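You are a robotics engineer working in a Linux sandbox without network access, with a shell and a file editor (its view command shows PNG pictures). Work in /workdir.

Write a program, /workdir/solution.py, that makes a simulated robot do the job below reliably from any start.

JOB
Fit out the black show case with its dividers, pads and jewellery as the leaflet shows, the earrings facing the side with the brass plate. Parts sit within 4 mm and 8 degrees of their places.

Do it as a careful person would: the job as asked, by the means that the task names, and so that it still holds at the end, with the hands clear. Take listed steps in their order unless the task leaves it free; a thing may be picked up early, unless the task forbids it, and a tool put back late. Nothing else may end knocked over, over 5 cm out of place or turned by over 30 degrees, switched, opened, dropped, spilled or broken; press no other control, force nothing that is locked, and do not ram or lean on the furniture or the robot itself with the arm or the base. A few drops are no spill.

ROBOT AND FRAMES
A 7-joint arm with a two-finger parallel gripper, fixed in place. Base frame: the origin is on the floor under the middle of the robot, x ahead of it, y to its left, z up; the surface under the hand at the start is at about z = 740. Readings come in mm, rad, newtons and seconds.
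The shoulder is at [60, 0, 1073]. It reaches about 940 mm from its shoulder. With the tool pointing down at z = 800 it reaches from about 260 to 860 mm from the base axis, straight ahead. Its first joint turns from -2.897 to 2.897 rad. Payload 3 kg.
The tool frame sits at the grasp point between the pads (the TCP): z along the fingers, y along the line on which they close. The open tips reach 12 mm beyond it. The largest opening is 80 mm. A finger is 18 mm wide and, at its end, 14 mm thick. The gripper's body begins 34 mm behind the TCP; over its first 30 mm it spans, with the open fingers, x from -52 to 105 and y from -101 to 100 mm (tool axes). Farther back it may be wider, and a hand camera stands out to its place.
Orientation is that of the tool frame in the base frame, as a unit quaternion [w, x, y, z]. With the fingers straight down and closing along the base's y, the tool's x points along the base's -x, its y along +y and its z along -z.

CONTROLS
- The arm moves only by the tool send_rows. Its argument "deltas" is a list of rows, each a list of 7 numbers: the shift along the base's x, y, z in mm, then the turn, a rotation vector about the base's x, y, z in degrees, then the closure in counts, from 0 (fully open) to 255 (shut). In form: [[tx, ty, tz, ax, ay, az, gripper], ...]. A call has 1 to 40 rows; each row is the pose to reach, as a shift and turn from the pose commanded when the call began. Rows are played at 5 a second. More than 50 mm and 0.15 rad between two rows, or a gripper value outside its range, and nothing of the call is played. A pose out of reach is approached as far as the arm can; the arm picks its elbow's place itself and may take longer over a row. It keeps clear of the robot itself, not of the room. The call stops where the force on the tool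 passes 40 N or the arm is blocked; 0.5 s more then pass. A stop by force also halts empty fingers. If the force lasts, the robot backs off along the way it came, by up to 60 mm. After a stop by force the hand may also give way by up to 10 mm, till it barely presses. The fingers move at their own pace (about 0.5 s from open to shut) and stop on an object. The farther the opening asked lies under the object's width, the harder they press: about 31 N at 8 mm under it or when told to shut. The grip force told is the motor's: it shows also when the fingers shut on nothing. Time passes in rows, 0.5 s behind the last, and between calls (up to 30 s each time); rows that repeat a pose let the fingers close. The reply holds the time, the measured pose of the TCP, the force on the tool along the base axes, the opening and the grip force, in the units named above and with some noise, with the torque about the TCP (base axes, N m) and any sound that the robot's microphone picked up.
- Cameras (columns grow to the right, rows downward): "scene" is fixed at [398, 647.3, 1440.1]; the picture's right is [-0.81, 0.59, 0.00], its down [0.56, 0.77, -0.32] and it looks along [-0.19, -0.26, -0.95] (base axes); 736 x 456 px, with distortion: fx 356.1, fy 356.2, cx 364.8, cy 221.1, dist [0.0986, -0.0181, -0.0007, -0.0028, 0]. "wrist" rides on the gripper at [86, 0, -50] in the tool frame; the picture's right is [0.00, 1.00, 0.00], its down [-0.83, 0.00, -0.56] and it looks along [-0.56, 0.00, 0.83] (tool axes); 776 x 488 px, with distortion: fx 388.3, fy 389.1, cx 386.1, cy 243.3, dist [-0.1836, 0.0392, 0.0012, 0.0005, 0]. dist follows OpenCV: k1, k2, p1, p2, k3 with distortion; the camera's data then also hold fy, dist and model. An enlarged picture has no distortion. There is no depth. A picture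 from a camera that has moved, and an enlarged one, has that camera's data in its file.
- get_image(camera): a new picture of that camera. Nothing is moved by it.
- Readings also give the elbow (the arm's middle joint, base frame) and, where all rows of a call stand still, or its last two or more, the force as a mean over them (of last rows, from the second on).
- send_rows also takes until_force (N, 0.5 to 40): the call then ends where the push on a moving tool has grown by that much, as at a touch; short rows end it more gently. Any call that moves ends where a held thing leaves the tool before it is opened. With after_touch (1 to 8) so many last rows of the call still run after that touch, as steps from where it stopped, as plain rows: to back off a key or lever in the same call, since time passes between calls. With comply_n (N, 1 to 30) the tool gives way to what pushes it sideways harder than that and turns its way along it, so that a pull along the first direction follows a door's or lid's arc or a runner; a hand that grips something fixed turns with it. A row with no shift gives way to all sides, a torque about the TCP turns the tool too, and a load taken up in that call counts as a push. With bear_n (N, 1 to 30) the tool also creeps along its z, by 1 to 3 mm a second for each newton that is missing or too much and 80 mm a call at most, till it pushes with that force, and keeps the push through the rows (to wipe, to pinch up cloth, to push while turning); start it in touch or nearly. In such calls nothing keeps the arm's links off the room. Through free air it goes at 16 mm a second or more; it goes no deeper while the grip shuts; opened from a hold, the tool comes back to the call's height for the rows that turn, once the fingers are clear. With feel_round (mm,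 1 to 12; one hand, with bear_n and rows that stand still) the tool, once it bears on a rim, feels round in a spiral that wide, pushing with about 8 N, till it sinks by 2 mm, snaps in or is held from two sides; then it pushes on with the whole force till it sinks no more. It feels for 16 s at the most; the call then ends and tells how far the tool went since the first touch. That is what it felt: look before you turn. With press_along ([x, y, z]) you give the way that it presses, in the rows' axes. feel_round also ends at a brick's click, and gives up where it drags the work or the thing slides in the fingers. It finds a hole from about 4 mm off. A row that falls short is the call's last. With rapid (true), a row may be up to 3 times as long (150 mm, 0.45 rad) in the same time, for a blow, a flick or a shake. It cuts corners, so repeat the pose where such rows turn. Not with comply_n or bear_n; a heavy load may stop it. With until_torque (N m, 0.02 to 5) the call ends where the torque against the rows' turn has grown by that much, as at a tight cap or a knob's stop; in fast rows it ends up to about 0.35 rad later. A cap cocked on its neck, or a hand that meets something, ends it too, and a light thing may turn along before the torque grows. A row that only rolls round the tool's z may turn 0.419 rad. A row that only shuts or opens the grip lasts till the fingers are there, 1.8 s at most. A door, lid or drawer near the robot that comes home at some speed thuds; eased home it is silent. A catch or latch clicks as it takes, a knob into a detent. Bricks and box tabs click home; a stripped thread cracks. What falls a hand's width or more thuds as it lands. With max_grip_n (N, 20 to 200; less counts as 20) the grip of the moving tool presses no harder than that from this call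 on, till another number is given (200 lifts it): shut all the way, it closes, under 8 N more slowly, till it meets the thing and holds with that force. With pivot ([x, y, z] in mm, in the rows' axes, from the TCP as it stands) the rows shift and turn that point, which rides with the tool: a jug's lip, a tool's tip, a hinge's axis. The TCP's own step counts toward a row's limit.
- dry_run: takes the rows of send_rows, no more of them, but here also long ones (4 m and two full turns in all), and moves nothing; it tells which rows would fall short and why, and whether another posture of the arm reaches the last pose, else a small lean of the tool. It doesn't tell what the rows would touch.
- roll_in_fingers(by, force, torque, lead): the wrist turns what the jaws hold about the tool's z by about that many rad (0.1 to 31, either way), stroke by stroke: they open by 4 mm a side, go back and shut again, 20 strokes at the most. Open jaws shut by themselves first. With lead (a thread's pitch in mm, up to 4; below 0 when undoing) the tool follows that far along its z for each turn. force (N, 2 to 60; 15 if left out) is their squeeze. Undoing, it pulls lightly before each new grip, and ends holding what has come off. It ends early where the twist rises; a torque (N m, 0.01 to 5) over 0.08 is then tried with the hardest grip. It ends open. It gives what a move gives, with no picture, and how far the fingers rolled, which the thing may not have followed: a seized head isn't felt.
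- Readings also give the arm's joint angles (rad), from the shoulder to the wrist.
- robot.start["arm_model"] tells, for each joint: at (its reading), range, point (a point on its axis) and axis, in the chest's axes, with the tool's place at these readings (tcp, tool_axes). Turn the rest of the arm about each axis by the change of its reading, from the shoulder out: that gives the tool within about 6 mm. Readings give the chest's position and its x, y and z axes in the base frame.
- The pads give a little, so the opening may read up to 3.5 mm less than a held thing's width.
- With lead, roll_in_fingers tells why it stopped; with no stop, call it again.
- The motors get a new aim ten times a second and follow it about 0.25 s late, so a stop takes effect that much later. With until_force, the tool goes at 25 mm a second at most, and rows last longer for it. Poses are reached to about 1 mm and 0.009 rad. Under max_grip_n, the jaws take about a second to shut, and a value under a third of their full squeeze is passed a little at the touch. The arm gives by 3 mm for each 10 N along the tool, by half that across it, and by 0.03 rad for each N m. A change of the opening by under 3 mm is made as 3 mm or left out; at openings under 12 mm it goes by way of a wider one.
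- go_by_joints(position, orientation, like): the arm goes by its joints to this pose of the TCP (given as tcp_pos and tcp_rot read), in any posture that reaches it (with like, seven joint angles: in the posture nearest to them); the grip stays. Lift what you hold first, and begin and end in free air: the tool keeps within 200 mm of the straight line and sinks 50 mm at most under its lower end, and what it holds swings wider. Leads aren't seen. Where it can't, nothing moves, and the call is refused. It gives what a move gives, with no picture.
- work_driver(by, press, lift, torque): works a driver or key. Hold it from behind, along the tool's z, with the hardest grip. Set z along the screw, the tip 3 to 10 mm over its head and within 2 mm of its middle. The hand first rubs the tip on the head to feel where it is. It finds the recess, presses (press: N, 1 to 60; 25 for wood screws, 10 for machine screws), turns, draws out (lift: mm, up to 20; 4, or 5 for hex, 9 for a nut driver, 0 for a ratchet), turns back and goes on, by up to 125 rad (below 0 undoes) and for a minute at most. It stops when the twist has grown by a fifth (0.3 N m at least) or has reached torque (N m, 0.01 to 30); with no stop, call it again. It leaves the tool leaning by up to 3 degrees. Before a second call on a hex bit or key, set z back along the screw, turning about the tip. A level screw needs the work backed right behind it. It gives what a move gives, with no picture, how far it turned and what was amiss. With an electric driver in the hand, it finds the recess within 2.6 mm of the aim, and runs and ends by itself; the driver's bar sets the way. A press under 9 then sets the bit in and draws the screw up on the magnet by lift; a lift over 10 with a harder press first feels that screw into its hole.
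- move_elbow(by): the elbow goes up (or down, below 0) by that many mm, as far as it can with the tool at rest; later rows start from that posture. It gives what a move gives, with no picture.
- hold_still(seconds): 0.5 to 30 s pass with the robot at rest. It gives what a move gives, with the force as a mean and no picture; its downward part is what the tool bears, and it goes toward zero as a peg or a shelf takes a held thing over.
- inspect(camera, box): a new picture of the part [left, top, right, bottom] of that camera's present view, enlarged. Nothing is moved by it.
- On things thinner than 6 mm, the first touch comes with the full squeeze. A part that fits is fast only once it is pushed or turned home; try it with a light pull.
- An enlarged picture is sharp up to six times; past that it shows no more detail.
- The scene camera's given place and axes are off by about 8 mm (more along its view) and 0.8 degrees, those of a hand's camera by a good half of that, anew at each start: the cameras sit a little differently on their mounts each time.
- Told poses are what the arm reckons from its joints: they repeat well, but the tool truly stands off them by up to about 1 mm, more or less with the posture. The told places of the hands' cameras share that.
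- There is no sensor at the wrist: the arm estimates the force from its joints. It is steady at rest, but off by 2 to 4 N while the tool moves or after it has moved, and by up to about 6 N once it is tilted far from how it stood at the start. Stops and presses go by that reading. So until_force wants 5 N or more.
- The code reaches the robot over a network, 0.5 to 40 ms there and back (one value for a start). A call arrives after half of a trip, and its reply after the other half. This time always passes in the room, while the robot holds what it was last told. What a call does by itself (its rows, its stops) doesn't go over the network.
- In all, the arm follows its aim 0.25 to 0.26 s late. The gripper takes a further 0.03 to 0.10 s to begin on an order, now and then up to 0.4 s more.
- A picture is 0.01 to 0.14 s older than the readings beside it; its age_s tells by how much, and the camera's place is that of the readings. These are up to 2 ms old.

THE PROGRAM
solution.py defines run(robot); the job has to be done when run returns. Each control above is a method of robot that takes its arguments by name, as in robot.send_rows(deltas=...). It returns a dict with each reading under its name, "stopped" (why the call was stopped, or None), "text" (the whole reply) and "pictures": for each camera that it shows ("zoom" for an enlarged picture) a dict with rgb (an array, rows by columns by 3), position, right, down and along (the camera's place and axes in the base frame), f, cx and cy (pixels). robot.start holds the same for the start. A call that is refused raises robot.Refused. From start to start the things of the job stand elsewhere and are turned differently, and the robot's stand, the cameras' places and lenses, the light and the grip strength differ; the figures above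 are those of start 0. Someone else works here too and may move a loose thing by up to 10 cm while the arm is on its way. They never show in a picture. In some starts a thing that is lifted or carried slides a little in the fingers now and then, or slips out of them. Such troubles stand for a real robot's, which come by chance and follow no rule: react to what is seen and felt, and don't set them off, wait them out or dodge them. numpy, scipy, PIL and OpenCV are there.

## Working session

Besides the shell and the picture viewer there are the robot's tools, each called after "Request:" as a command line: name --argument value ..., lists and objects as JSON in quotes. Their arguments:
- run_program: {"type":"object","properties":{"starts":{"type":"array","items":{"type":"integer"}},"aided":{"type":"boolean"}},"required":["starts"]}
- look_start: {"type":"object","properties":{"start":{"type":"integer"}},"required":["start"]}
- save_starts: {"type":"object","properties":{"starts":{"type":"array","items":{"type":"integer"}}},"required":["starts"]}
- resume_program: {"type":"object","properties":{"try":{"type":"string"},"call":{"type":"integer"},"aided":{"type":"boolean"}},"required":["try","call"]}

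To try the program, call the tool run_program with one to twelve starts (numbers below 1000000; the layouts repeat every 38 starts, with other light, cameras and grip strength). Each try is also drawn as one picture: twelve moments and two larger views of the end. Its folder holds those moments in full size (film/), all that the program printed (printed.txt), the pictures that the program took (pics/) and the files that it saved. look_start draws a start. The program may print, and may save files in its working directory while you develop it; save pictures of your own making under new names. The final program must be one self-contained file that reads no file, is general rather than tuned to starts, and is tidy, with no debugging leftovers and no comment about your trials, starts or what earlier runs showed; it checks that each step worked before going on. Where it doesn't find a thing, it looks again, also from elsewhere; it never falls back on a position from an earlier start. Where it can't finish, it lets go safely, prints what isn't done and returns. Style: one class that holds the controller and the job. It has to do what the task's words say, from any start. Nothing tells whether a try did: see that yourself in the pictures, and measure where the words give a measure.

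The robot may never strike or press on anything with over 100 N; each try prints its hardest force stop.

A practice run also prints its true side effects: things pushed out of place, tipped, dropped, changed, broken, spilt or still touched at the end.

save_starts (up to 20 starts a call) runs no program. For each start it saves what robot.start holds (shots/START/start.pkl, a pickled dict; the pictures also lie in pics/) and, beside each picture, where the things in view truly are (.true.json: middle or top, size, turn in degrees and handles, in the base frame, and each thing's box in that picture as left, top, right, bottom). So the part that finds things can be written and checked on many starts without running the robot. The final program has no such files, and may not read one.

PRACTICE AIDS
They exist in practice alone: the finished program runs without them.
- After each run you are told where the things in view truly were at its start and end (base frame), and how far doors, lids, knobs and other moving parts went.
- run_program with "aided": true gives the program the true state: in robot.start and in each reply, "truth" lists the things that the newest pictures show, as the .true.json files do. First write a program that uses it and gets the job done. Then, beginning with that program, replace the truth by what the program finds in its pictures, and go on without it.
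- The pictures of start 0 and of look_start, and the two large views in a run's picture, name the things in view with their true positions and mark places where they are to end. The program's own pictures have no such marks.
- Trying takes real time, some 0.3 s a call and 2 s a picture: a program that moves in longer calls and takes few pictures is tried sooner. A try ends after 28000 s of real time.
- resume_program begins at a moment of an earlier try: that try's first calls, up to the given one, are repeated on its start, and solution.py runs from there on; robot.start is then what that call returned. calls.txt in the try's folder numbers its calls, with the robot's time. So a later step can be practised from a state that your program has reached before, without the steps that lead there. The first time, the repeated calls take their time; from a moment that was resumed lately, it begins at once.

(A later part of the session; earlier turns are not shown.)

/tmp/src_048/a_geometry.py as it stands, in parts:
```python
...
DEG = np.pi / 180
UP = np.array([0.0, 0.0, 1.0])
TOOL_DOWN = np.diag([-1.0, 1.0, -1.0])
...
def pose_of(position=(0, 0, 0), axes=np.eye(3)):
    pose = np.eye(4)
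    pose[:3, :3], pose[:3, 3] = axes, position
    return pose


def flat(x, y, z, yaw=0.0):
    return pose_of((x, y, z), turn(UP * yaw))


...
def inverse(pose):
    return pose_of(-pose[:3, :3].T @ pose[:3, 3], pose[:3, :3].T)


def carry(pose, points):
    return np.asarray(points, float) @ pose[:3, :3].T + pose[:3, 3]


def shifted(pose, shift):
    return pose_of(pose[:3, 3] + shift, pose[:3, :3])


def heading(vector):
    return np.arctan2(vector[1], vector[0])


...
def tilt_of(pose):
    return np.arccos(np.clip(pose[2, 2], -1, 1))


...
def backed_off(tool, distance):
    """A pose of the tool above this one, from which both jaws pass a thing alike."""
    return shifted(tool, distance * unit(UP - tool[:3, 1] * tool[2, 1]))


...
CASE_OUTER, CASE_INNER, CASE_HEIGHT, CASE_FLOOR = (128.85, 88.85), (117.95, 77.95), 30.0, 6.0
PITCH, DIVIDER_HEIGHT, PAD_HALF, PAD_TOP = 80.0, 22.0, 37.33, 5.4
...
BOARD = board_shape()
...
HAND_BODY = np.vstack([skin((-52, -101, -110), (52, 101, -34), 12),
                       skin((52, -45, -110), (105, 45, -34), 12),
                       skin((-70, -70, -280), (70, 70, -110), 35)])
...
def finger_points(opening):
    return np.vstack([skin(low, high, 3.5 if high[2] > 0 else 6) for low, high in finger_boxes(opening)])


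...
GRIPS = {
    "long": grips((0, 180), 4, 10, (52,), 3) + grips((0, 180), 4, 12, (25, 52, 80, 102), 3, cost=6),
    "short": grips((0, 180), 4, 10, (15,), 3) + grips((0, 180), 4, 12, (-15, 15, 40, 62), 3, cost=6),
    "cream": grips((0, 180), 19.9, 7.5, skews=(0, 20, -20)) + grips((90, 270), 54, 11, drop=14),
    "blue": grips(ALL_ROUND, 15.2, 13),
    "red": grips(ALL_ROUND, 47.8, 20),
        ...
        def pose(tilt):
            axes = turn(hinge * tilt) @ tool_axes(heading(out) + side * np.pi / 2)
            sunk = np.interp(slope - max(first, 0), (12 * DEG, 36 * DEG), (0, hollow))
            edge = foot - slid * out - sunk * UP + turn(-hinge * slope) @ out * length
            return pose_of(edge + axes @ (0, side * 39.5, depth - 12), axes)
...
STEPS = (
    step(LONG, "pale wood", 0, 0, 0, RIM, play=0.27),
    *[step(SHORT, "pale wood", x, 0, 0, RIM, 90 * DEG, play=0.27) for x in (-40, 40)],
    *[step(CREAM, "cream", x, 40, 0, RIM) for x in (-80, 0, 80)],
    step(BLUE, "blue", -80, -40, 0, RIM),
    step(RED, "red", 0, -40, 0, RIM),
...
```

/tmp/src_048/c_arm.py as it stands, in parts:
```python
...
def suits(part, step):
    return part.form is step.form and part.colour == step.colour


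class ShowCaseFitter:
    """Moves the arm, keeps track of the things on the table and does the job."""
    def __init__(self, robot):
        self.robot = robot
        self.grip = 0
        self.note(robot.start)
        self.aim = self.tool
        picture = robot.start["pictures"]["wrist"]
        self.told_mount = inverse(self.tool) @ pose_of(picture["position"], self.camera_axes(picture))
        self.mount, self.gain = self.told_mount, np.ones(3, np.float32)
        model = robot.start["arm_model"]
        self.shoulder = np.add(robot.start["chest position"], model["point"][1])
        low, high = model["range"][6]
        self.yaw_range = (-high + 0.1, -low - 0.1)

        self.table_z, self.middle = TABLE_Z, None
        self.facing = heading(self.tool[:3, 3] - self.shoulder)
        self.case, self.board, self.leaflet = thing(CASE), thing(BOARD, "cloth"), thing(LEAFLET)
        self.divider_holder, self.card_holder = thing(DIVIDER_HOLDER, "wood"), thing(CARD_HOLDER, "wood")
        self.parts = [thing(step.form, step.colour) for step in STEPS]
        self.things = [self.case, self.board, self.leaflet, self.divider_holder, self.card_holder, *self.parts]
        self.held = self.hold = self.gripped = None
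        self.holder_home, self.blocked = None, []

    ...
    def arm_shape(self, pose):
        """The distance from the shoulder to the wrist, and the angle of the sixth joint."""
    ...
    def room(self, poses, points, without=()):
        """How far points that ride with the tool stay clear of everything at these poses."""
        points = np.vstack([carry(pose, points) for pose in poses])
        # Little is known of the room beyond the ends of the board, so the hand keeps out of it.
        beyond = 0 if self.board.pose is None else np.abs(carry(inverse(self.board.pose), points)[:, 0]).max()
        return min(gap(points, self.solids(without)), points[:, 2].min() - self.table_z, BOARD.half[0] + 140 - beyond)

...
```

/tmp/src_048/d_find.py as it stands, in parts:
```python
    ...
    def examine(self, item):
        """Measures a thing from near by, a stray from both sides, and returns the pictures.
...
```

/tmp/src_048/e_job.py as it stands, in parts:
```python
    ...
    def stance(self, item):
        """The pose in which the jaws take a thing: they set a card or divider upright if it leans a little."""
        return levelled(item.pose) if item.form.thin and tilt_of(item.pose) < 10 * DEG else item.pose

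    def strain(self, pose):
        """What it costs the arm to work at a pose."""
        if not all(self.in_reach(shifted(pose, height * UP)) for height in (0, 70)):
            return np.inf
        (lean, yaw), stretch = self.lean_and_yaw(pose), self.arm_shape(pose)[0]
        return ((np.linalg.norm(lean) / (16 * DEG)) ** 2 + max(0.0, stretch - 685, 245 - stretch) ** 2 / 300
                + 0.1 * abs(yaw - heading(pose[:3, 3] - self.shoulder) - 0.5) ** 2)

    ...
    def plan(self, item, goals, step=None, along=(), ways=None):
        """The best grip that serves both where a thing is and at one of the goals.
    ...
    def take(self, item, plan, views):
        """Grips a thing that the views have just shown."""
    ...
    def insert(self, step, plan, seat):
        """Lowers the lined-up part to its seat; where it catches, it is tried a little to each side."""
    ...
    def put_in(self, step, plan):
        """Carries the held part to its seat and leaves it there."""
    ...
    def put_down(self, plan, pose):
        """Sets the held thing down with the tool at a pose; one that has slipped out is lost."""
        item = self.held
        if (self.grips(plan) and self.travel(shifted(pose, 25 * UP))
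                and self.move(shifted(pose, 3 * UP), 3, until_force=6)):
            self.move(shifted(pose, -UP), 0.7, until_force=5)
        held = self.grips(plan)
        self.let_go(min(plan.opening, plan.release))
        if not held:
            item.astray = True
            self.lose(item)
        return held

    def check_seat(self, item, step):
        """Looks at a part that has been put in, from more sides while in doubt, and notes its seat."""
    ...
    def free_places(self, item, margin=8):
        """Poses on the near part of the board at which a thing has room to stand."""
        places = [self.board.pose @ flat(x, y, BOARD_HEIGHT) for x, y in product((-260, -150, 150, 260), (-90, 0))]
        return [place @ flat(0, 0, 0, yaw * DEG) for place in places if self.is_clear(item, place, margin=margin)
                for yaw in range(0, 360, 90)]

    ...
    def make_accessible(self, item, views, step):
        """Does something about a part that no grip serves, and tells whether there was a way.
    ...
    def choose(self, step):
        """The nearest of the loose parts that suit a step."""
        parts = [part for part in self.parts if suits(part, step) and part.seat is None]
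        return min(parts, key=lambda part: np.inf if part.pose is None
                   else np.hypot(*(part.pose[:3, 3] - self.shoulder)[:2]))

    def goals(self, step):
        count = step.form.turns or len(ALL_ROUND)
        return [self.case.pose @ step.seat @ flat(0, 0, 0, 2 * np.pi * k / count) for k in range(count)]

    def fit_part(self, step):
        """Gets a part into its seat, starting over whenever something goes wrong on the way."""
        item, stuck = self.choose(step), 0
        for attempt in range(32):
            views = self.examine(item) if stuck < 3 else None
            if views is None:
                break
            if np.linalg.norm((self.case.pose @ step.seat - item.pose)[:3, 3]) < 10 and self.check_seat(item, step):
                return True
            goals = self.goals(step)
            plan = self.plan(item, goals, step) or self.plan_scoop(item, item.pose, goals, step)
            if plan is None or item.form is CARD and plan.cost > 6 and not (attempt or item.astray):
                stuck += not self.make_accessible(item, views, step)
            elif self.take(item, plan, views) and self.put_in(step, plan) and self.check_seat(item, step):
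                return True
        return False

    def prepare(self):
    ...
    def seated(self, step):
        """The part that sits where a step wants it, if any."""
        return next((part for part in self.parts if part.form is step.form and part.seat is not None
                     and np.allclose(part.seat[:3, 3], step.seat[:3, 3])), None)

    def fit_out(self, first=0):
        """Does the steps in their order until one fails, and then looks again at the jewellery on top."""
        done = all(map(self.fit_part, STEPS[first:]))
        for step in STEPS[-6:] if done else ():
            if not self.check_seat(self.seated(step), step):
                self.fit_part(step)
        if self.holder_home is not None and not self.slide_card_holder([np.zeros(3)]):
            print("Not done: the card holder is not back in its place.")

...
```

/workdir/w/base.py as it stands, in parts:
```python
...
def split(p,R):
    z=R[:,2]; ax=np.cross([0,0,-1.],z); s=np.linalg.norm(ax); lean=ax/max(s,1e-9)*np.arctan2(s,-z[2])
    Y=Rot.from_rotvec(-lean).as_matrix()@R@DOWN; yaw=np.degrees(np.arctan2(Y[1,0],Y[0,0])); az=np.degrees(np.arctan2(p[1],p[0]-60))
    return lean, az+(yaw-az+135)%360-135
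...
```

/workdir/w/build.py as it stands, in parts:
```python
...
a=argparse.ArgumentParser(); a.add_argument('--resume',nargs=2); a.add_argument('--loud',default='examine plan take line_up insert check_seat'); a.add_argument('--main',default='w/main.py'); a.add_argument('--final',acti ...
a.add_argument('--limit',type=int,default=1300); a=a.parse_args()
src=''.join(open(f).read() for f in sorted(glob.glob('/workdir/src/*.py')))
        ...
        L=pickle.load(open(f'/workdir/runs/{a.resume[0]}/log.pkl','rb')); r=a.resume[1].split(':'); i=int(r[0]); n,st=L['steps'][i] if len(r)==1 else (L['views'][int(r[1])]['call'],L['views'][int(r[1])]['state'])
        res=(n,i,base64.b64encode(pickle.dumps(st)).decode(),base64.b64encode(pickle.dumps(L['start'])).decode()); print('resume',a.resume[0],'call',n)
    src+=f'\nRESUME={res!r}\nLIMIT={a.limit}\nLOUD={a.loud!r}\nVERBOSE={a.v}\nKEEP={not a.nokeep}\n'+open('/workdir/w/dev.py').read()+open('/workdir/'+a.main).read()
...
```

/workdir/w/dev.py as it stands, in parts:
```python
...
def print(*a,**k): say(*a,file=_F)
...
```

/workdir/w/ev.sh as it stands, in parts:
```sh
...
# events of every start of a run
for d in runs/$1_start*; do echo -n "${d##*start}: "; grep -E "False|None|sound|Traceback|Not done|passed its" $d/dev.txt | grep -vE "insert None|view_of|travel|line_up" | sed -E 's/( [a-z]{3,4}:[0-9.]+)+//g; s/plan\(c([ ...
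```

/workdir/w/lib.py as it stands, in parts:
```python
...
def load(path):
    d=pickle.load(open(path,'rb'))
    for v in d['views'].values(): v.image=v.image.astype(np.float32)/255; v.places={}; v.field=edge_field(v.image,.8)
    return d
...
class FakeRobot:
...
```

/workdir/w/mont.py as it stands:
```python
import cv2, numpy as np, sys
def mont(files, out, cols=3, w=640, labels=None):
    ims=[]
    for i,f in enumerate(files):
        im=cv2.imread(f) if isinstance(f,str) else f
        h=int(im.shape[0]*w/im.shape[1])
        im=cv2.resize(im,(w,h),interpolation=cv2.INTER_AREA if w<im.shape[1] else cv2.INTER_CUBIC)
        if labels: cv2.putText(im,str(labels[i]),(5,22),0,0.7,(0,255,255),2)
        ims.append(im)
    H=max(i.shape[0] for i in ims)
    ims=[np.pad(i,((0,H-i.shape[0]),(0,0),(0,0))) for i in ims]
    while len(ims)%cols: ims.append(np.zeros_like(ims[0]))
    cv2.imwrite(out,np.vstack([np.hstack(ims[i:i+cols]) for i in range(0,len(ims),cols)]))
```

Request:
run_program --starts '[2001,2010,2019]' --aided false

```text
start 2001: the program ran to its end; ended at 473 s after 331 calls; force stops 0; side effects: none; picture: runs/049_start2001/film.png
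truly, at the start (base frame, mm): black show case middle [506.0, 361.0, 764.0], turned -46.0 degrees; long divider middle [406.0, 263.0, 765.0], turned -46.0 degrees; short divider middle [381.0, 239.0, 765.0], turned -46.0 degrees; short divider middle [356.0, 214.0, 765.0], turned -46.0 degrees; cream slotted pad middle [399.0, 536.0, 758.0], turned -46.0 degrees; pink earring card middle [794.0, 132.0, 785.0], turned -46.0 degrees; cream slotted pad middle [408.0, 725.0, 749.0], turned 45.0 degrees; black earring card middle [675.0, 253.0, 785.0], turned -46.0 degrees; cream slotted pad middle [320.0, 459.0, 758.0], turned -46.0 degrees; teal earring card middle [735.0, 192.0, 785.0], turned -46.0 degrees; blue finger pad middle [283.0, 636.0, 770.0], turned -8.0 degrees; gold band ring middle [170.0, 558.0, 753.0], turned 157.0 degrees; narrow gold bangle middle [178.0, 422.0, 755.0], turned 99.0 degrees; blue finger pad middle [583.0, 148.0, 770.0], turned 178.0 degrees; silver band ring middle [458.0, 82.0, 753.0], turned -104.0 degrees; narrow silver bangle middle [511.0, 11.0, 754.0], turned 68.0 degrees
truly, at the end (base frame, mm): black show case middle [506.0, 361.0, 764.0], turned -46.0 degrees; long divider middle [506.0, 361.0, 766.0], turned -46.0 degrees; short divider middle [534.0, 333.0, 766.0], turned -136.0 degrees; short divider middle [478.0, 390.0, 766.0], turned -136.0 degrees; cream slotted pad middle [535.0, 389.0, 764.0], turned -46.0 degrees; pink earring card middle [794.0, 131.0, 785.0], turned -46.0 degrees; cream slotted pad middle [591.0, 332.0, 764.0], turned -46.0 degrees; black earring card middle [675.0, 253.0, 785.0], turned -46.0 degrees; cream slotted pad middle [479.0, 447.0, 764.0], turned -46.0 degrees; teal earring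 card middle [734.0, 192.0, 785.0], turned -46.0 degrees; blue finger pad middle [534.0, 276.0, 776.0], turned -46.0 degrees; gold band ring middle [170.0, 558.0, 753.0], turned 157.0 degrees; blue finger pad middle [421.0, 391.0, 776.0], turned -136.0 degrees; narrow silver bangle middle [478.0, 333.0, 766.0], turned 83.0 degrees; red drum pad middle [477.0, 333.0, 774.0], turned 44.0 degrees; boxed cuff middle [50.0, 891.0, 774.0], turned 45.0 degrees
EXC RuntimeError('call limit')
seated 10 real 437

start 2010: the program ran to its end; ended at 534 s after 331 calls; force stops 0; side effects: none; picture: runs/049_start2010/film.png
truly, at the start (base frame, mm): black show case middle [550.0, 317.0, 764.0], turned -42.0 degrees; long divider middle [456.0, 214.0, 765.0], turned -42.0 degrees; short divider middle [432.0, 188.0, 765.0], turned -42.0 degrees; short divider middle [409.0, 162.0, 765.0], turned -42.0 degrees; cream slotted pad middle [449.0, 509.0, 758.0], turned 14.0 degrees; pink earring card middle [851.0, 106.0, 785.0], turned -42.0 degrees; cream slotted pad middle [369.0, 603.0, 758.0], turned 97.0 degrees; black earring card middle [725.0, 220.0, 785.0], turned -42.0 degrees; cream slotted pad middle [358.0, 404.0, 758.0], turned -42.0 degrees; teal earring card middle [788.0, 163.0, 785.0], turned -42.0 degrees; blue finger pad middle [294.0, 481.0, 770.0], turned -12.0 degrees; gold band ring middle [192.0, 449.0, 753.0], turned 131.0 degrees; narrow gold bangle middle [271.0, 314.0, 755.0], turned 180.0 degrees; blue finger pad middle [648.0, 100.0, 770.0], turned -13.0 degrees; silver band ring middle [637.0, -63.0, 753.0], turned 118.0 degrees; narrow silver bangle middle [557.0, -10.0, 754.0], turned 138.0 degrees
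truly, at the end (base frame, mm): black show case middle [550.0, 317.0, 764.0], turned -42.0 degrees; long divider middle [550.0, 317.0, 766.0], turned -42.0 degrees; short divider middle [580.0, 291.0, 766.0], turned -132.0 degrees; short divider middle [521.0, 345.0, 766.0], turned -132.0 degrees; cream slotted pad middle [517.0, 401.0, 764.0], turned 138.0 degrees; pink earring card middle [851.0, 106.0, 785.0], turned -42.0 degrees; cream slotted pad middle [637.0, 293.0, 764.0], turned -42.0 degrees; black earring card middle [725.0, 220.0, 785.0], turned -42.0 degrees; cream slotted pad middle [577.0, 348.0, 764.0], turned -42.0 degrees; teal earring card middle [788.0, 163.0, 785.0], turned -42.0 degrees; blue finger pad middle [464.0, 341.0, 776.0], turned -42.0 degrees; gold band ring middle [192.0, 449.0, 753.0], turned 131.0 degrees; narrow gold bangle middle [271.0, 314.0, 755.0], turned 180.0 degrees; blue finger pad middle [648.0, 100.0, 770.0], turned -13.0 degrees; silver band ring middle [637.0, -63.0, 753.0], turned 118.0 degrees; narrow silver bangle middle [557.0, -10.0, 754.0], turned 138.0 degrees
EXC RuntimeError('call limit')
seated 8 real 502

start 2019: the program ran to its end; ended at 467 s after 331 calls; force stops 0; side effects: none; picture: runs/049_start2019/film.png
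truly, at the start (base frame, mm): black show case middle [447.0, 434.0, 764.0], turned -44.0 degrees; long divider middle [350.0, 334.0, 765.0], turned -44.0 degrees; short divider middle [325.0, 309.0, 765.0], turned -44.0 degrees; short divider middle [301.0, 283.0, 765.0], turned -44.0 degrees; cream slotted pad middle [346.0, 624.0, 758.0], turned 170.0 degrees; pink earring card middle [741.0, 213.0, 785.0], turned -44.0 degrees; cream slotted pad middle [254.0, 720.0, 758.0], turned 55.0 degrees; black earring card middle [619.0, 331.0, 785.0], turned -44.0 degrees; cream slotted pad middle [258.0, 545.0, 758.0], turned -133.0 degrees; teal earring card middle [680.0, 272.0, 785.0], turned -44.0 degrees; blue finger pad middle [92.0, 623.0, 770.0], turned -149.0 degrees; gold band ring middle [226.0, 403.0, 753.0], turned -93.0 degrees; narrow gold bangle middle [42.0, 514.0, 755.0], turned -41.0 degrees; blue finger pad middle [546.0, 248.0, 770.0], turned -44.0 degrees; silver band ring middle [417.0, 220.0, 753.0], turned -65.0 degrees; narrow silver bangle middle [534.0, 103.0, 755.0], turned -65.0 degrees
truly, at the end (base frame, mm): black show case middle [447.0, 434.0, 764.0], turned -44.0 degrees; long divider middle [447.0, 435.0, 766.0], turned -44.0 degrees; short divider middle [476.0, 407.0, 766.0], turned -134.0 degrees; short divider middle [419.0, 462.0, 766.0], turned -134.0 degrees; cream slotted pad middle [475.0, 464.0, 764.0], turned 136.0 degrees; pink earring card middle [741.0, 213.0, 785.0], turned -44.0 degrees; cream slotted pad middle [532.0, 407.0, 764.0], turned -44.0 degrees; black earring card middle [619.0, 331.0, 785.0], turned -44.0 degrees; cream slotted pad middle [418.0, 519.0, 764.0], turned -44.0 degrees; teal earring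 card middle [680.0, 272.0, 785.0], turned -44.0 degrees; blue finger pad middle [477.0, 350.0, 776.0], turned -134.0 degrees; gold band ring middle [226.0, 403.0, 753.0], turned -93.0 degrees; narrow gold bangle middle [42.0, 514.0, 755.0], turned -41.0 degrees; blue finger pad middle [363.0, 461.0, 776.0], turned -44.0 degrees; narrow silver bangle middle [419.0, 407.0, 766.0], turned -50.0 degrees; red drum pad middle [419.0, 405.0, 774.0], turned -134.0 degrees
EXC RuntimeError('call limit')
seated 10 real 432
```

```bash
cd /workdir; cp /tmp/final_048.py solution.py; f(){ sed -E 's/( [a-z]{3,4}:[0-9.]+)+//g; s/ +/ /g' | cut -c1-170 | grep -vE "^ (held|miss|pad) "; }; for s in 2001 2010 2019; do echo "#### $s"; cat runs/049_start$s/dev.txt | f | tail -26; done
```

```text
#### 2001
 self.fit_out()
 ~~~~~~~~~~~~^^
 File "solution.py", line 2004, in fit_out
 done = all(map(self.fit_part, STEPS[first:]))
 File "solution.py", line 2093, in g
 n=len(sup); r=f(*a,**k)
 ~^^^^^^^^
 File "solution.py", line 1981, in fit_part
 elif self.take(item, plan, views) and self.put_in(step, plan) and self.check_seat(item, step):
 ~~~~~~~~~^^^^^^^^^^^^^^^^^^^
 File "solution.py", line 2093, in g
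 n=len(sup); r=f(*a,**k)
 ~^^^^^^^^
 File "solution.py", line 1492, in take
 self.open_to(plan.grip.width - 9 if plan.grip.width > 21 else 0)
 ~~~~~~~~~~~~^^^^^^^^^^^^^^^^^^^^^^^^^^^^^^^^^^^^^^^^^^^^^^^^^^^^
 File "solution.py", line 920, in open_to
 self.follow([shifted(self.aim, shift)])
 ~~~~~~~~~~~^^^^^^^^^^^^^^^^^^^^^^^^^^^^
 File "solution.py", line 903, in follow
 reply = self.robot.send_rows(deltas=self.rows(part), **options)
 File "solution.py", line 2048, in g
 if s.n>LIMIT: raise RuntimeError('call limit')
 ^^^^^^^^^^^^^^^^^^^^^^^^^^^^^^^^
RuntimeError: call limit
end t 473 real 437
#### 2010
 File "solution.py", line 2004, in fit_out
 done = all(map(self.fit_part, STEPS[first:]))
 File "solution.py", line 2093, in g
 n=len(sup); r=f(*a,**k)
 ~^^^^^^^^
 File "solution.py", line 1981, in fit_part
 elif self.take(item, plan, views) and self.put_in(step, plan) and self.check_seat(item, step):
 ~~~~~~~~~^^^^^^^^^^^^^^^^^^^
 File "solution.py", line 2093, in g
 n=len(sup); r=f(*a,**k)
 ~^^^^^^^^
 File "solution.py", line 1486, in take
 if not any(self.follow(self.between(self.aim, eased[0], pace) + eased[1:], until_force=7)
 ~~~^^^^^^^^^^^^^^^^^^^^^^^^^^^^^^^^^^^^^^^^^^^^^^^^^^^^^^^^^^^^^^^^^^^^^^^^^^^^^^^
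 or np.linalg.norm((self.tool - goal)[:3, 3]) < 3 for pace in (5, 2)):
 ^^^^^^^^^^^^^^^^^^^^^^^^^^^^^^^^^^^^^^^^^^^^^^^^^^^^^^^^^^^^^^^^^^^^
 File "solution.py", line 1486, in <genexpr>
 if not any(self.follow(self.between(self.aim, eased[0], pace) + eased[1:], until_force=7)
 ~~~~~~~~~~~^^^^^^^^^^^^^^^^^^^^^^^^^^^^^^^^^^^^^^^^^^^^^^^^^^^^^^^^^^^^^^^^^^^
 File "solution.py", line 903, in follow
 reply = self.robot.send_rows(deltas=self.rows(part), **options)
 File "solution.py", line 2048, in g
 if s.n>LIMIT: raise RuntimeError('call limit')
 ^^^^^^^^^^^^^^^^^^^^^^^^^^^^^^^^
RuntimeError: call limit
end t 534 real 502
#### 2019
 File "solution.py", line 2014, in do_job
 self.fit_out()
 ~~~~~~~~~~~~^^
 File "solution.py", line 2004, in fit_out
 done = all(map(self.fit_part, STEPS[first:]))
 File "solution.py", line 2093, in g
 n=len(sup); r=f(*a,**k)
 ~^^^^^^^^
 File "solution.py", line 1981, in fit_part
 elif self.take(item, plan, views) and self.put_in(step, plan) and self.check_seat(item, step):
 ~~~~~~~~~^^^^^^^^^^^^^^^^^^^
 File "solution.py", line 2093, in g
 n=len(sup); r=f(*a,**k)
 ~^^^^^^^^
 File "solution.py", line 1481, in take
 near = self.look()
 File "solution.py", line 2082, in lk
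 v=look(); v.n=len(LOG['views']); LOG['views'].append(dict(call=R.n,q=R.q,truth=R.truth,state=state_of(s),jpg=cv2.imencode('.jpg',((v.image/s.gain)[...,::-1]*255+.5).clip
 File "solution.py", line 820, in look
 self.note(self.robot.hold_still(seconds=0.5))
 ~~~~~~~~~~~~~~~~~~~~~^^^^^^^^^^^^^
 File "solution.py", line 2048, in g
 if s.n>LIMIT: raise RuntimeError('call limit')
 ^^^^^^^^^^^^^^^^^^^^^^^^^^^^^^^^
RuntimeError: call limit
end t 467 real 432
```

View /workdir/w/m1.png

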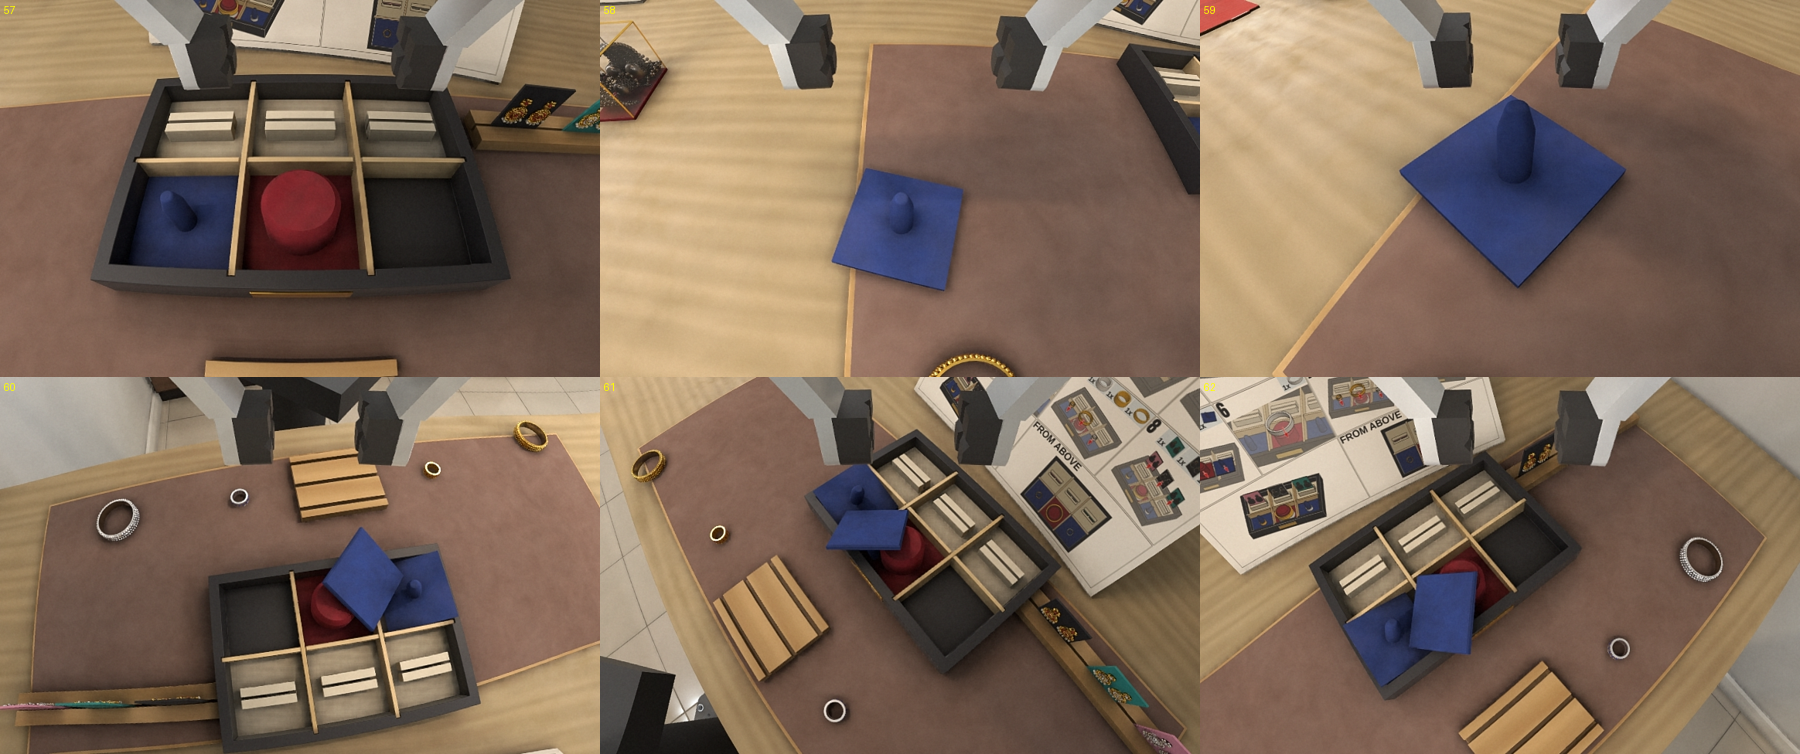

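```bash
cd /workdir; cat w/lib.py | cut -c1-200 | head -40; grep -n "def leaflet_shape" -A12 src/a_geometry.py; grep -n "HAND_BODY =" -A4 src/a_geometry.py; grep -n "def finger_boxes" -A8 src/a_geometry.py; grep -n "^DIVIDER_HEIGHT\|DIVIDER_HEIGHT,.*=\|^BOARD\b\|^BOARD,\|^CASE_" src/a_geometry.py
```

```text
import pickle,sys,numpy as np
_src=''.join(open('/workdir/src/'+f).read() for f in sorted(__import__('os').listdir('/workdir/src')) if f.endswith('.py'))
exec(compile(_src,'/workdir/w/_all.py','exec'),globals())
open('/workdir/w/_all.py','w').write(_src)
sys.path.insert(0,'/workdir/w')
from mont import mont
np.set_printoptions(precision=2,suppress=True,linewidth=170)
def load(path):
    d=pickle.load(open(path,'rb'))
    for v in d['views'].values(): v.image=v.image.astype(np.float32)/255; v.places={}; v.field=edge_field(v.image,.8)
    return d
def bgr(view): return np.ascontiguousarray((view.image[...,::-1]*255).clip(0,255).astype(np.uint8))
def draw(view,items,scale=2,blockers=(),up=True,crop=None):
    im=cv2.resize(bgr(view),None,fx=scale,fy=scale,interpolation=cv2.INTER_CUBIC)
    allp=[]
    for it in items:
        form,pose=it[:2]; col=it[2] if len(it)>2 else (0,255,0)
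        e=visible_edges(view,form,pose,blockers)
        if not len(e): continue
        px=(project(view,carry(inverse(view.camera)@pose,e[:,:3]))+.5)*scale-.5; allp.append(px)
        for p in px: cv2.circle(im,(int(round(p[0]*16)),int(round(p[1]*16))),14,col,-1,cv2.LINE_AA,4)
    if crop and allp:
        a=np.vstack(allp); c=(a.min(0)+a.max(0))/2; h=max((a.max(0)-a.min(0)).max()/2+crop*scale,20)
        im=cv2.getRectSubPix(im,(int(2*h),int(2*h)),(float(c[0]),float(c[1])))
    return np.ascontiguousarray(im[::-1,::-1]) if up else im
def loadc(s):
    import glob
    p=sorted(glob.glob(f'/workdir/runs/01[01]_start{s}/data.pkl'))[-1]
    d=load(p); m,cs=pickle.load(open(p.replace('data','cal'),'rb'))
    for v in d['views'].values(): v.camera=v.tool@m
    if np.cos(heading(cs[:3,1])-heading(cs[:3,3]))<0: cs=cs@flat(0,0,0,np.pi)
    d['cal']=m; d['case']=cs
    return d
SETS=(13,17,38,41,42,44,49,54,60,62,64,70)
class FakeRobot:
    class Refused(Exception): pass
    def __init__(s): s.start=pickle.load(open('/workdir/shots/0/start.pkl','rb'))
    def dry_run(s,**k): return {'text':'every row is in reach'}
def fitter(d):
    f=ShowCaseFitter(FakeRobot()); f.mount=d['cal']; f.case.pose=d['case']; f.table_z=d['case'][2,3]-9; f.facing=heading(d['case'][:3,1]); return f
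259:def leaflet_shape():
260-    sheet = pose_of((0, 0, 136), turn([60 * DEG, 0, 0]))
261-    wedge = np.vstack([box((-212, -80, 0), (212, 110, 268)), [*sheet[:3, 2], sheet[:3, 2] @ sheet[:3, 3]]])
262-    return shape("leaflet", (210, 80), 268, [wedge],
263-                 [rectangle(210, 150.5, sheet, 10), rectangle(49, 33.5, sheet @ flat(100.7, -104.5, 0), 5)])
264-
265-
266-CASE_OUTER, CASE_INNER, CASE_HEIGHT, CASE_FLOOR = (128.85, 88.85), (117.95, 77.95), 30.0, 6.0
267-PITCH, DIVIDER_HEIGHT, PAD_HALF, PAD_TOP = 80.0, 22.0, 37.33, 5.4
268-TABLE_Z, BOARD_HEIGHT = 740.0, 9.0
269-
270-CASE = case_shape()
271-LONG = divider_shape("long", 121.35, (-PITCH / 2, PITCH / 2))
382:HAND_BODY = np.vstack([skin((-52, -101, -110), (52, 101, -34), 12),
383-                       skin((52, -45, -110), (105, 45, -34), 12),
384-                       skin((-70, -70, -280), (70, 70, -110), 35)])
385-SCOOPED = 66 * DEG
386-LEANS = np.array([0, 8, -8, 16, -16, 24, -24, 32, -32, 40, -40]) * DEG
367:def finger_boxes(opening):
368-    boxes = []
369-    for x, thick, back, front in ((9, 14.5, -9, 12), (10, 22, -22, -9), (12, 30, -36, -22)):
370-        near, far = opening / 2, opening / 2 + thick
371-        boxes += [((-x, near, back), (x, far, front)), ((-x, -far, back), (x, -near, front))]
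372-    return boxes
373-
374-
375-def skin(low, high, spacing):
204:    return shape(kind, (half, 2), DIVIDER_HEIGHT, [box(low, high)], [edges, *ends], turns=2)
266:CASE_OUTER, CASE_INNER, CASE_HEIGHT, CASE_FLOOR = (128.85, 88.85), (117.95, 77.95), 30.0, 6.0
267:PITCH, DIVIDER_HEIGHT, PAD_HALF, PAD_TOP = 80.0, 22.0, 37.33, 5.4
285:BOARD = board_shape()
```

```bash
cd /workdir; sed -n '40,70p' w/lib.py | cut -c1-220; cat > w/np.py <<'E'
import sys; sys.path.insert(0,'/workdir/w')
from lib import *
def fit(run,step):
    L=pickle.load(open(f'/workdir/runs/{run}/log.pkl','rb')); d=L['steps'][step][1]
    R=FakeRobot(); R.start=dict(R.start,**{k:v for k,v in L['start'].items() if k!='pictures'}); s=ShowCaseFitter(R); s.dev=lambda *a:None
    s.mount,s.told_mount,s.aim,s.grip,s.table_z,s.middle,s.facing,s.hold,s.holder_home=[d[k] for k in 'mount told aim grip table_z middle facing hold home'.split()]
    for x,(p,q) in zip(s.things,d['poses']): x.pose,x.seat=p,q
    return s
def table(s,item,n=30):
    for g in GRIPS[item.form.kind][:400]:
        t=s.stance(item)@g.approach; st=s.strain(t)
        way=[backed_off(t,h) for h in (0,4,22,45)]; f=finger_points(g.span+7)
        r=(s.room(way[:1],f,[item]),s.room(way[1:],f,[item]),s.room(way,HAND_BODY,[item]))
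        yield g,t,st,s.arm_shape(t),r
if __name__=='__main__':
    s=fit('049_start2001',5); it=s.choose(STEPS[5]); it.pose=flat(464,746,740,46*DEG); print(s.shoulder,s.leaflet.pose[:3,3])
    rows=[(sh[0],r,st,g,t) for g,t,st,sh,r in table(s,it)]
    for sh,r,st,g,t in sorted(rows,key=lambda x:x[0])[:14]: print('%.0f'%sh,np.round(r,1),'%.1f'%st,'w',g.width,'tilt %.0f yaw %.0f'%(tilt_of(t@pose_of(axes=TOOL_DOWN))/DEG,heading(-t[:3,0])/DEG), 'hi %.0f'%s.arm_shape(shifted(t,70*UP))[0])
    print(s.plan(it,s.goals(STEPS[5]),STEPS[5]) is not None, s.plan(it,s.free_places(it)) is not None)
    s=fit('049_start2010',0); it=s.choose(STEPS[0]); it.pose=flat(331,196,740,-42*DEG)
    print('in board',carry(inverse(s.board.pose),it.pose[:3,3]),BOARD.half,[carry(inverse(s.board.pose),p.pose[:3,3]) for p in s.parts[1:3]])
    rows=[(r,st,g,t) for g,t,st,sh,r in table(s,it)]
    for r,st,g,t in sorted(rows,key=lambda x:-min(x[0][0]-.6,x[0][1]-1.5,x[0][2]-6))[:8]: print(np.round(r,1),'%.1f'%st,'off',carry(inverse(it.pose),t[:3,3]),'tilt %.0f'%(tilt_of(t@pose_of(axes=TOOL_DOWN))/DEG))
    print(s.plan(it,s.goals(STEPS[0]),STEPS[0]) is not None, s.plan(it,s.free_places(it)) is not None)
E
OMP_NUM_THREADS=1 python w/np.py; grep -v "^ *\(held\|miss\|pad\)" runs/049_start2010/dev.txt | sed -E 's/( [a-z]{3,4}:[0-9.]+)+//g; s/ +/ /g' | cut -c1-130 | head -24
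```

```text
    f=ShowCaseFitter(FakeRobot()); f.mount=d['cal']; f.case.pose=d['case']; f.table_z=d['case'][2,3]-9; f.facing=heading(d['case'][:3,1]); return f
def compare(f,T):
    o=''
    for it in f.things:
        if it.pose is None: o+=' MISSING:'+it.name; continue
        c=carry(it.pose,(0,0,it.form.height/2)); key={'long':'long','short':'short','cream':'cream','blue':'blue','red':'red '}.get(it.form.kind,it.form.kind)
        ts=[t for t in T if key in t['name'].replace('earring','') and (it.form.turns in(2,4) or it.colour in t['name'])]
        if not ts or it in f.things[:5]: continue
        t=min(ts,key=lambda t:np.linalg.norm(c-t['centre'])); e=c-t['centre']+[0,0,.7]
        dy=(heading(it.pose[:3,0])/DEG-t['yaw']); m=360/it.form.turns if it.form.turns else 1e-9; dy=(dy+m/2)%m-m/2
        dt=tilt_of(it.pose)/DEG-t['tilt']
        if np.linalg.norm(e)>1.8 or abs(dy)>1.5 or abs(dt)>2.5: o+=' [%s %s y%.1f t%.0f/%d]'%(it.name,e.round(1),dy,tilt_of(it.pose)/DEG,t['tilt'])
    return o
def ortho(view,frame,half,step):
    u,v=np.meshgrid(*[np.arange(-h,h+step/2,step) for h in half])
    c=sample(view.image,project(view,carry(inverse(view.camera)@frame,np.stack([u,v,0*u],-1))),cv2.INTER_CUBIC)
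    return np.ascontiguousarray((c[::-1,:,::-1]*255).clip(0,255).astype(np.uint8))
def grid(im,half,step,every=10):
    for t in range(-int(half[0])//every*every,int(half[0])+1,every):
        x=int((t+half[0])/step); cv2.line(im,(x,0),(x,8 if t%50 else 20),(0,255,255)); cv2.line(im,(x,im.shape[0]-(8 if t%50 else 20)),(x,im.shape[0]),(0,255,255))
    for t in range(-int(half[1])//every*every,int(half[1])+1,every):
        y=int((half[1]-t)/step); cv2.line(im,(0,y),(8 if t%50 else 20,y),(0,255,255)); cv2.line(im,(im.shape[1]-(8 if t%50 else 20),y),(im.shape[1],y),(0,255,255))
    return im
FORMS={f.kind:f for f in (CASE,LONG,SHORT,CREAM,BLUE,RED,RING,BANGLE,CARD,DIVIDER_HOLDER,CARD_HOLDER,BOARD,LEAFLET)}
class Log:
    def __init__(s,run):
        s.d=pickle.load(open(f'/workdir/runs/{run}/log.pkl','rb')); s.c={}
        s.gain=s.d['views'][-1]['state'].get('gain')
        if s.gain is None:
            s.gain=np.ones(3,np.float32); b=[v for v,k,p,su in s.d['fits'] if k=='board']
            if b:
[  60.3   -0.1 1072.9] [665.47 517.22 740.05]
676 [  8.   12.  -30.3] 6.3 w 19.9 tilt 40 yaw 66 hi 658
676 [  8.   12.  -30.3] 7.0 w 19.9 tilt 40 yaw -114 hi 658
678 [  8.   12.  -18.5] 6.3 w 19.9 tilt 40 yaw 46 hi 660
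678 [  8.   12.  -11.4] 6.8 w 19.9 tilt 40 yaw -134 hi 660
684 [  8.   12.  -28.3] 4.0 w 19.9 tilt 32 yaw 66 hi 669
684 [  8.   12.  -28.3] 4.7 w 19.9 tilt 32 yaw -114 hi 669
687 [  8.   12.  -11.3] 4.1 w 19.9 tilt 32 yaw 46 hi 672
687 [  8.   12.  -11.3] 4.6 w 19.9 tilt 32 yaw -134 hi 672
689 [  8.   12.  -18.5] 6.4 w 19.9 tilt 40 yaw 26 hi 674
689 [ 8.  12.  -7.5] 6.7 w 19.9 tilt 40 yaw -154 hi 674
698 [  8.   12.  -10.2] 4.7 w 19.9 tilt 32 yaw 26 hi 685
698 [  8.   12.  -10.2] 5.0 w 19.9 tilt 32 yaw -154 hi 685
699 [  8.   12.  -27.1] 2.9 w 19.9 tilt 24 yaw 66 hi 686
699 [  8.   12.  -27.1] 3.6 w 19.9 tilt 24 yaw -114 hi 686
False False
in board [ -80.11 -171.43    1.72] [420. 170.] [array([   0.16, -144.8 ,   14.69]), array([   0.17, -107.91,   14.77])]
[ 4.7  8.7 28. ] 0.7 off [-81.11   0.    25.14] tilt 8
[ 4.7  8.7 19.3] 1.4 off [-82.21   0.    26.02] tilt 16
[ 4.7  8.7 11. ] 2.7 off [-76.75   0.    26.62] tilt 24
[ 4.7  8.7 17.4] 1.4 off [-77.79   0.    26.02] tilt 16
[ 4.7  8.7 21.6] 0.7 off [-78.89   0.    25.14] tilt 8
[ 4.7  8.7 27. ] 0.4 off [-80.   0.  24.] tilt 0
[ 4.7  8.7 25. ] 0.7 off [-53.11   0.    25.14] tilt 8
[ 4.7  8.7 13.4] 1.4 off [-54.21   0.    26.02] tilt 16
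True False
== step 0 long/pale wood call 32 t 39 real 72
 examine pale wood long -> [view8] v8
 plan pale wood long long/pale wood -> plan(c0.8 lean 0/0 yaw -42/-42 open 16) v8
 take pale wood long plan(c0.8 lean 0/0 yaw -42/-42 open 16) -> True open 3.4 v9
 ! call 54 stopped in row 17: touch F [-0.3, -0.5, 1.1] open 3.4 at [510.7, 352.1, 775.8] 
 insert None 1.07
 put_in long/pale wood plan(c0.8 lean 0/0 yaw -42/-42 open 16) -> True v12
 seat [0. 0.05 0.53] 0.973 0.947
 check_seat pale wood long long/pale wood -> True v13
== step 1 short/pale wood call 60 t 106 real 113
 retreat P(314.7 282.5 1038.7 y-132.20 t179.9) P(314.4 282.1 1038.4 y-132.06 t180.0) [0.813,-0.48,0.023,2.64]
 examine pale wood short -> [view14] v14
 plan pale wood short short/pale wood -> plan(c1.2 lean 0/0 yaw 138/48 open 16) v14
 take pale wood short plan(c1.2 lean 0/0 yaw 138/48 open 16) -> True open 3.4 v15
 ! call 90 stopped in row 27: touch F [-0.3, 0.1, 1.2] open 3.4 at [510.2, 332.8, 775.6] 
 insert None 1.44
 put_in short/pale wood plan(c1.2 lean 0/0 yaw 138/48 open 16) -> True v20
 seat [-0. 0.13 0.39] 1.59 0.97
 check_seat pale wood short short/pale wood -> True v21
== step 2 short/pale wood call 96 t 156 real 162
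 examine pale wood short -> [view22] v22
 plan pale wood short short/pale wood -> plan(c1.2 lean 0/0 yaw 138/48 open 16) v22
 take pale wood short plan(c1.2 lean 0/0 yaw 138/48 open 16) -> True open 3.4 v23
 ! call 126 stopped in row 18: touch F [-0.6, -1.3, 0.3] open 3.4 at [569.5, 279.3, 784.3] 
```

```bash
cd /workdir; python - <<'E'
def edit(p,*pairs):
    s=open(p).read()
    for old,new in pairs:
        assert s.count(old)==1,old; s=s.replace(old,new)
    open(p,'w').write(s)
edit('src/a_geometry.py',('skews=(0, 20, -20))','skews=(0, 20, -20, 40, -40))'))
edit('src/c_arm.py',('self.holder_home, self.blocked = None, []','self.holder_home, self.blocked, self.dropped = None, [], False'))
edit('src/e_job.py',
('''        """The nearest of the loose parts that suit a step."""
        parts = [part for part in self.parts if suits(part, step) and part.seat is None]
        return min(parts, key=lambda part: np.inf if part.pose is None
                   else np.hypot(*(part.pose[:3, 3] - self.shoulder)[:2]))
''','''        """The nearest of the loose parts that suit a step, if possible one that needn't cross the case."""
        def distance(part):
            if part.pose is None:
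                return np.inf
            crosses = (inverse(self.case.pose) @ part.pose)[0, 3] * np.sign(step.seat[0, 3]) < -CASE_OUTER[0]
            return np.hypot(*(part.pose[:3, 3] - self.shoulder)[:2]) + 1000 * crosses

        return min((part for part in self.parts if suits(part, step) and part.seat is None), key=distance)
'''),
('''        item, stuck = self.choose(step), 0
        for attempt in range(32):
            views = self.examine(item) if stuck < 3 else None
''','''        item, setbacks = self.choose(step), 0
        for attempt in range(28):
            views = self.examine(item) if setbacks < 12 else None
'''),
('''                stuck += not self.make_accessible(item, views, step)
            elif self.take(item, plan, views) and self.put_in(step, plan) and self.check_seat(item, step):
                return True
        return False
''','''                setbacks += 0 if self.make_accessible(item, views, step) else 3
            elif not self.take(item, plan, views):
                setbacks += 1
            elif self.put_in(step, plan) and self.check_seat(item, step):
                return True
            else:
                setbacks += 2
        return False
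'''),
('''        if not held:
            item.astray = True
''','''        if not held:
            item.astray = self.dropped = True
'''),
('''        """Does the steps in their order until one fails, and then looks again at the jewellery on top."""
        done = all(map(self.fit_part, STEPS[first:]))
        for step in STEPS[-6:] if done else ():
            if not self.check_seat(self.seated(step), step):
                self.fit_part(step)
''','''        """Does the steps in their order until one fails. After a drop and at the end, it looks over the case."""
        for count, step in enumerate(STEPS, 1):
            self.dropped = False
            self.dev("skip")
            if not self.fit_part(step):
                break
            if (self.dropped or count == len(STEPS)) and not self.look_over(STEPS[:count]):
                break
'''),
('''    def fit_out(self, first=0):
''','''    def look_over(self, steps):
        """Checks the pads and the jewellery that lie on top after these steps, and puts back what has shifted."""
        on_top = {tuple(step.seat[:2, 3]): step for step in steps if step.form.height != DIVIDER_HEIGHT}
        return all(self.check_seat(self.seated(step), step) or self.fit_part(step) for step in on_top.values())

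    def fit_out(self, first=0):
'''),
('''            self.dev("skip")
''','''            if count <= first: continue  # dev
'''))
edit('w/build.py',("src=re.sub(r'^ *self\\.dev\\(.*\\n','',src,flags=re.M)","src=re.sub(r'^( *self\\.dev\\(.*|.*  # dev)\\n','',src,flags=re.M)"),
("a=a.parse_args()","a.add_argument('--call',type=int); a=a.parse_args()"),
("        res=(n,i,","        n=a.call or n\n        res=(n,i,"))
E
grep -n "^STEPS" -B14 -A14 src/a_geometry.py | tail -32 | cut -c1-130; python - <<'E'
import sys; sys.path.insert(0,'/workdir/w')
from np import *
print({f.kind:f.height for f in FORMS.values()})
s=fit('049_start2001',5); it=s.choose(STEPS[5]); it.pose=flat(464,746,740,46*DEG)
for p in (s.plan(it,s.goals(STEPS[5]),STEPS[5]), s.plan(it,s.free_places(it))): print(p and (p.cost,p.opening,heading(-p.take[:3,0])/DEG))
rows=[(sh[0],r,st,g,t) for g,t,st,sh,r in table(s,it) if r[2]>-4]
for sh,r,st,g,t in sorted(rows,key=lambda x:x[0])[:8]: print('%.0f'%sh,np.round(r,1),'%.1f'%st,'w',g.width,'tilt %.0f yaw %.0f'%(tilt_of(t@pose_of(axes=TOOL_DOWN))/DEG,heading(-t[:3,0])/DEG))
E
for s in 2010:16,17,18,19,20,21,22,34,35,36,37 2001:47,48,49; do python - $s <<'E'
import sys
st,ks=sys.argv[1].split(':'); c=[l.split()[0] for l in open(f'/workdir/runs/048_start{st}/calls.txt') if 'get_image' in l]
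print(st,{k:c[int(k)-1] for k in ks.split(',')})
E
done
```

```text
471-
472-# ---------------------------------------------------------------- the leaflet's steps
473-
474-def step(form, colour, x, y, z, mouth, yaw=0.0, drop=0.0, play=0.35, sag=0.0):
475-    """A part's seat in the case's axes; the brass plate is at -y.
476-
477-    The part meets what guides it mouth above its seat, and is let go drop above it. In the
478-    fingers it may hang lower by sag without that showing.
479-    """
480-    return SimpleNamespace(form=form, colour=colour, seat=flat(x, y, CASE_FLOOR + z, yaw),
481-                           mouth=mouth, drop=drop, play=play, sag=sag)
482-
483-
484-RIM = CASE_HEIGHT - CASE_FLOOR
485:STEPS = (
486-    step(LONG, "pale wood", 0, 0, 0, RIM, play=0.27),
487-    *[step(SHORT, "pale wood", x, 0, 0, RIM, 90 * DEG, play=0.27) for x in (-40, 40)],
488-    *[step(CREAM, "cream", x, 40, 0, RIM) for x in (-80, 0, 80)],
489-    step(BLUE, "blue", -80, -40, 0, RIM),
490-    step(RED, "red", 0, -40, 0, RIM),
491-    step(BLUE, "blue", 80, -40, 0, RIM),
492-    step(BANGLE, "silver", 0, -40, PAD_TOP, RED.height - PAD_TOP, drop=14.5, play=0.7),
493-    step(RING, "gold", -80, -40, PAD_TOP, BLUE.height - PAD_TOP, drop=2, play=0.4),
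494-    step(BANGLE, "gold", 0, -40, PAD_TOP + 12, RED.height - PAD_TOP - 12, drop=2.5, play=0.7),
495-    step(RING, "silver", 80, -40, PAD_TOP, BLUE.height - PAD_TOP, drop=2, play=0.4),
496-    *[step(CARD, colour, x, 40, 7, CREAM.height - 7, play=0.25, sag=5)
497-      for colour, x in (("black", 0), ("teal", 80), ("pink", -80))],
498-)
499-
{'case': 30.0, 'long': 22.0, 'short': 22.0, 'cream': 19, 'blue': 41.5, 'red': 38.3, 'ring': 8.8, 'bangle': 11.8, 'card': 64, 'divider holder': 12, 'card holder': 14, 'board': 9.0, 'leaflet': 268}
None
None
715 [ 8.  12.   8.1] inf w 19.9 tilt 40 yaw -174
721 [ 8.  12.  -3.9] inf w 19.9 tilt 32 yaw 6
721 [ 8.  12.   0.3] inf w 19.9 tilt 32 yaw -174
767 [11.5 15.5 22.3] inf w 54 tilt 0 yaw -44
775 [11.5 15.5 38. ] inf w 54 tilt 8 yaw -44
785 [11.5 15.5  1.6] inf w 54 tilt 16 yaw 136
785 [11.5 15.5 29.2] inf w 54 tilt 16 yaw -44
796 [11.5 15.5 11.9] inf w 54 tilt 24 yaw 136
2010 {'16': '87', '17': '92', '18': '102', '19': '107', '20': '111', '21': '115', '22': '120', '34': '168', '35': '172', '36': '176', '37': '185'}
2001 {'47': '203', '48': '207', '49': '215'}
```

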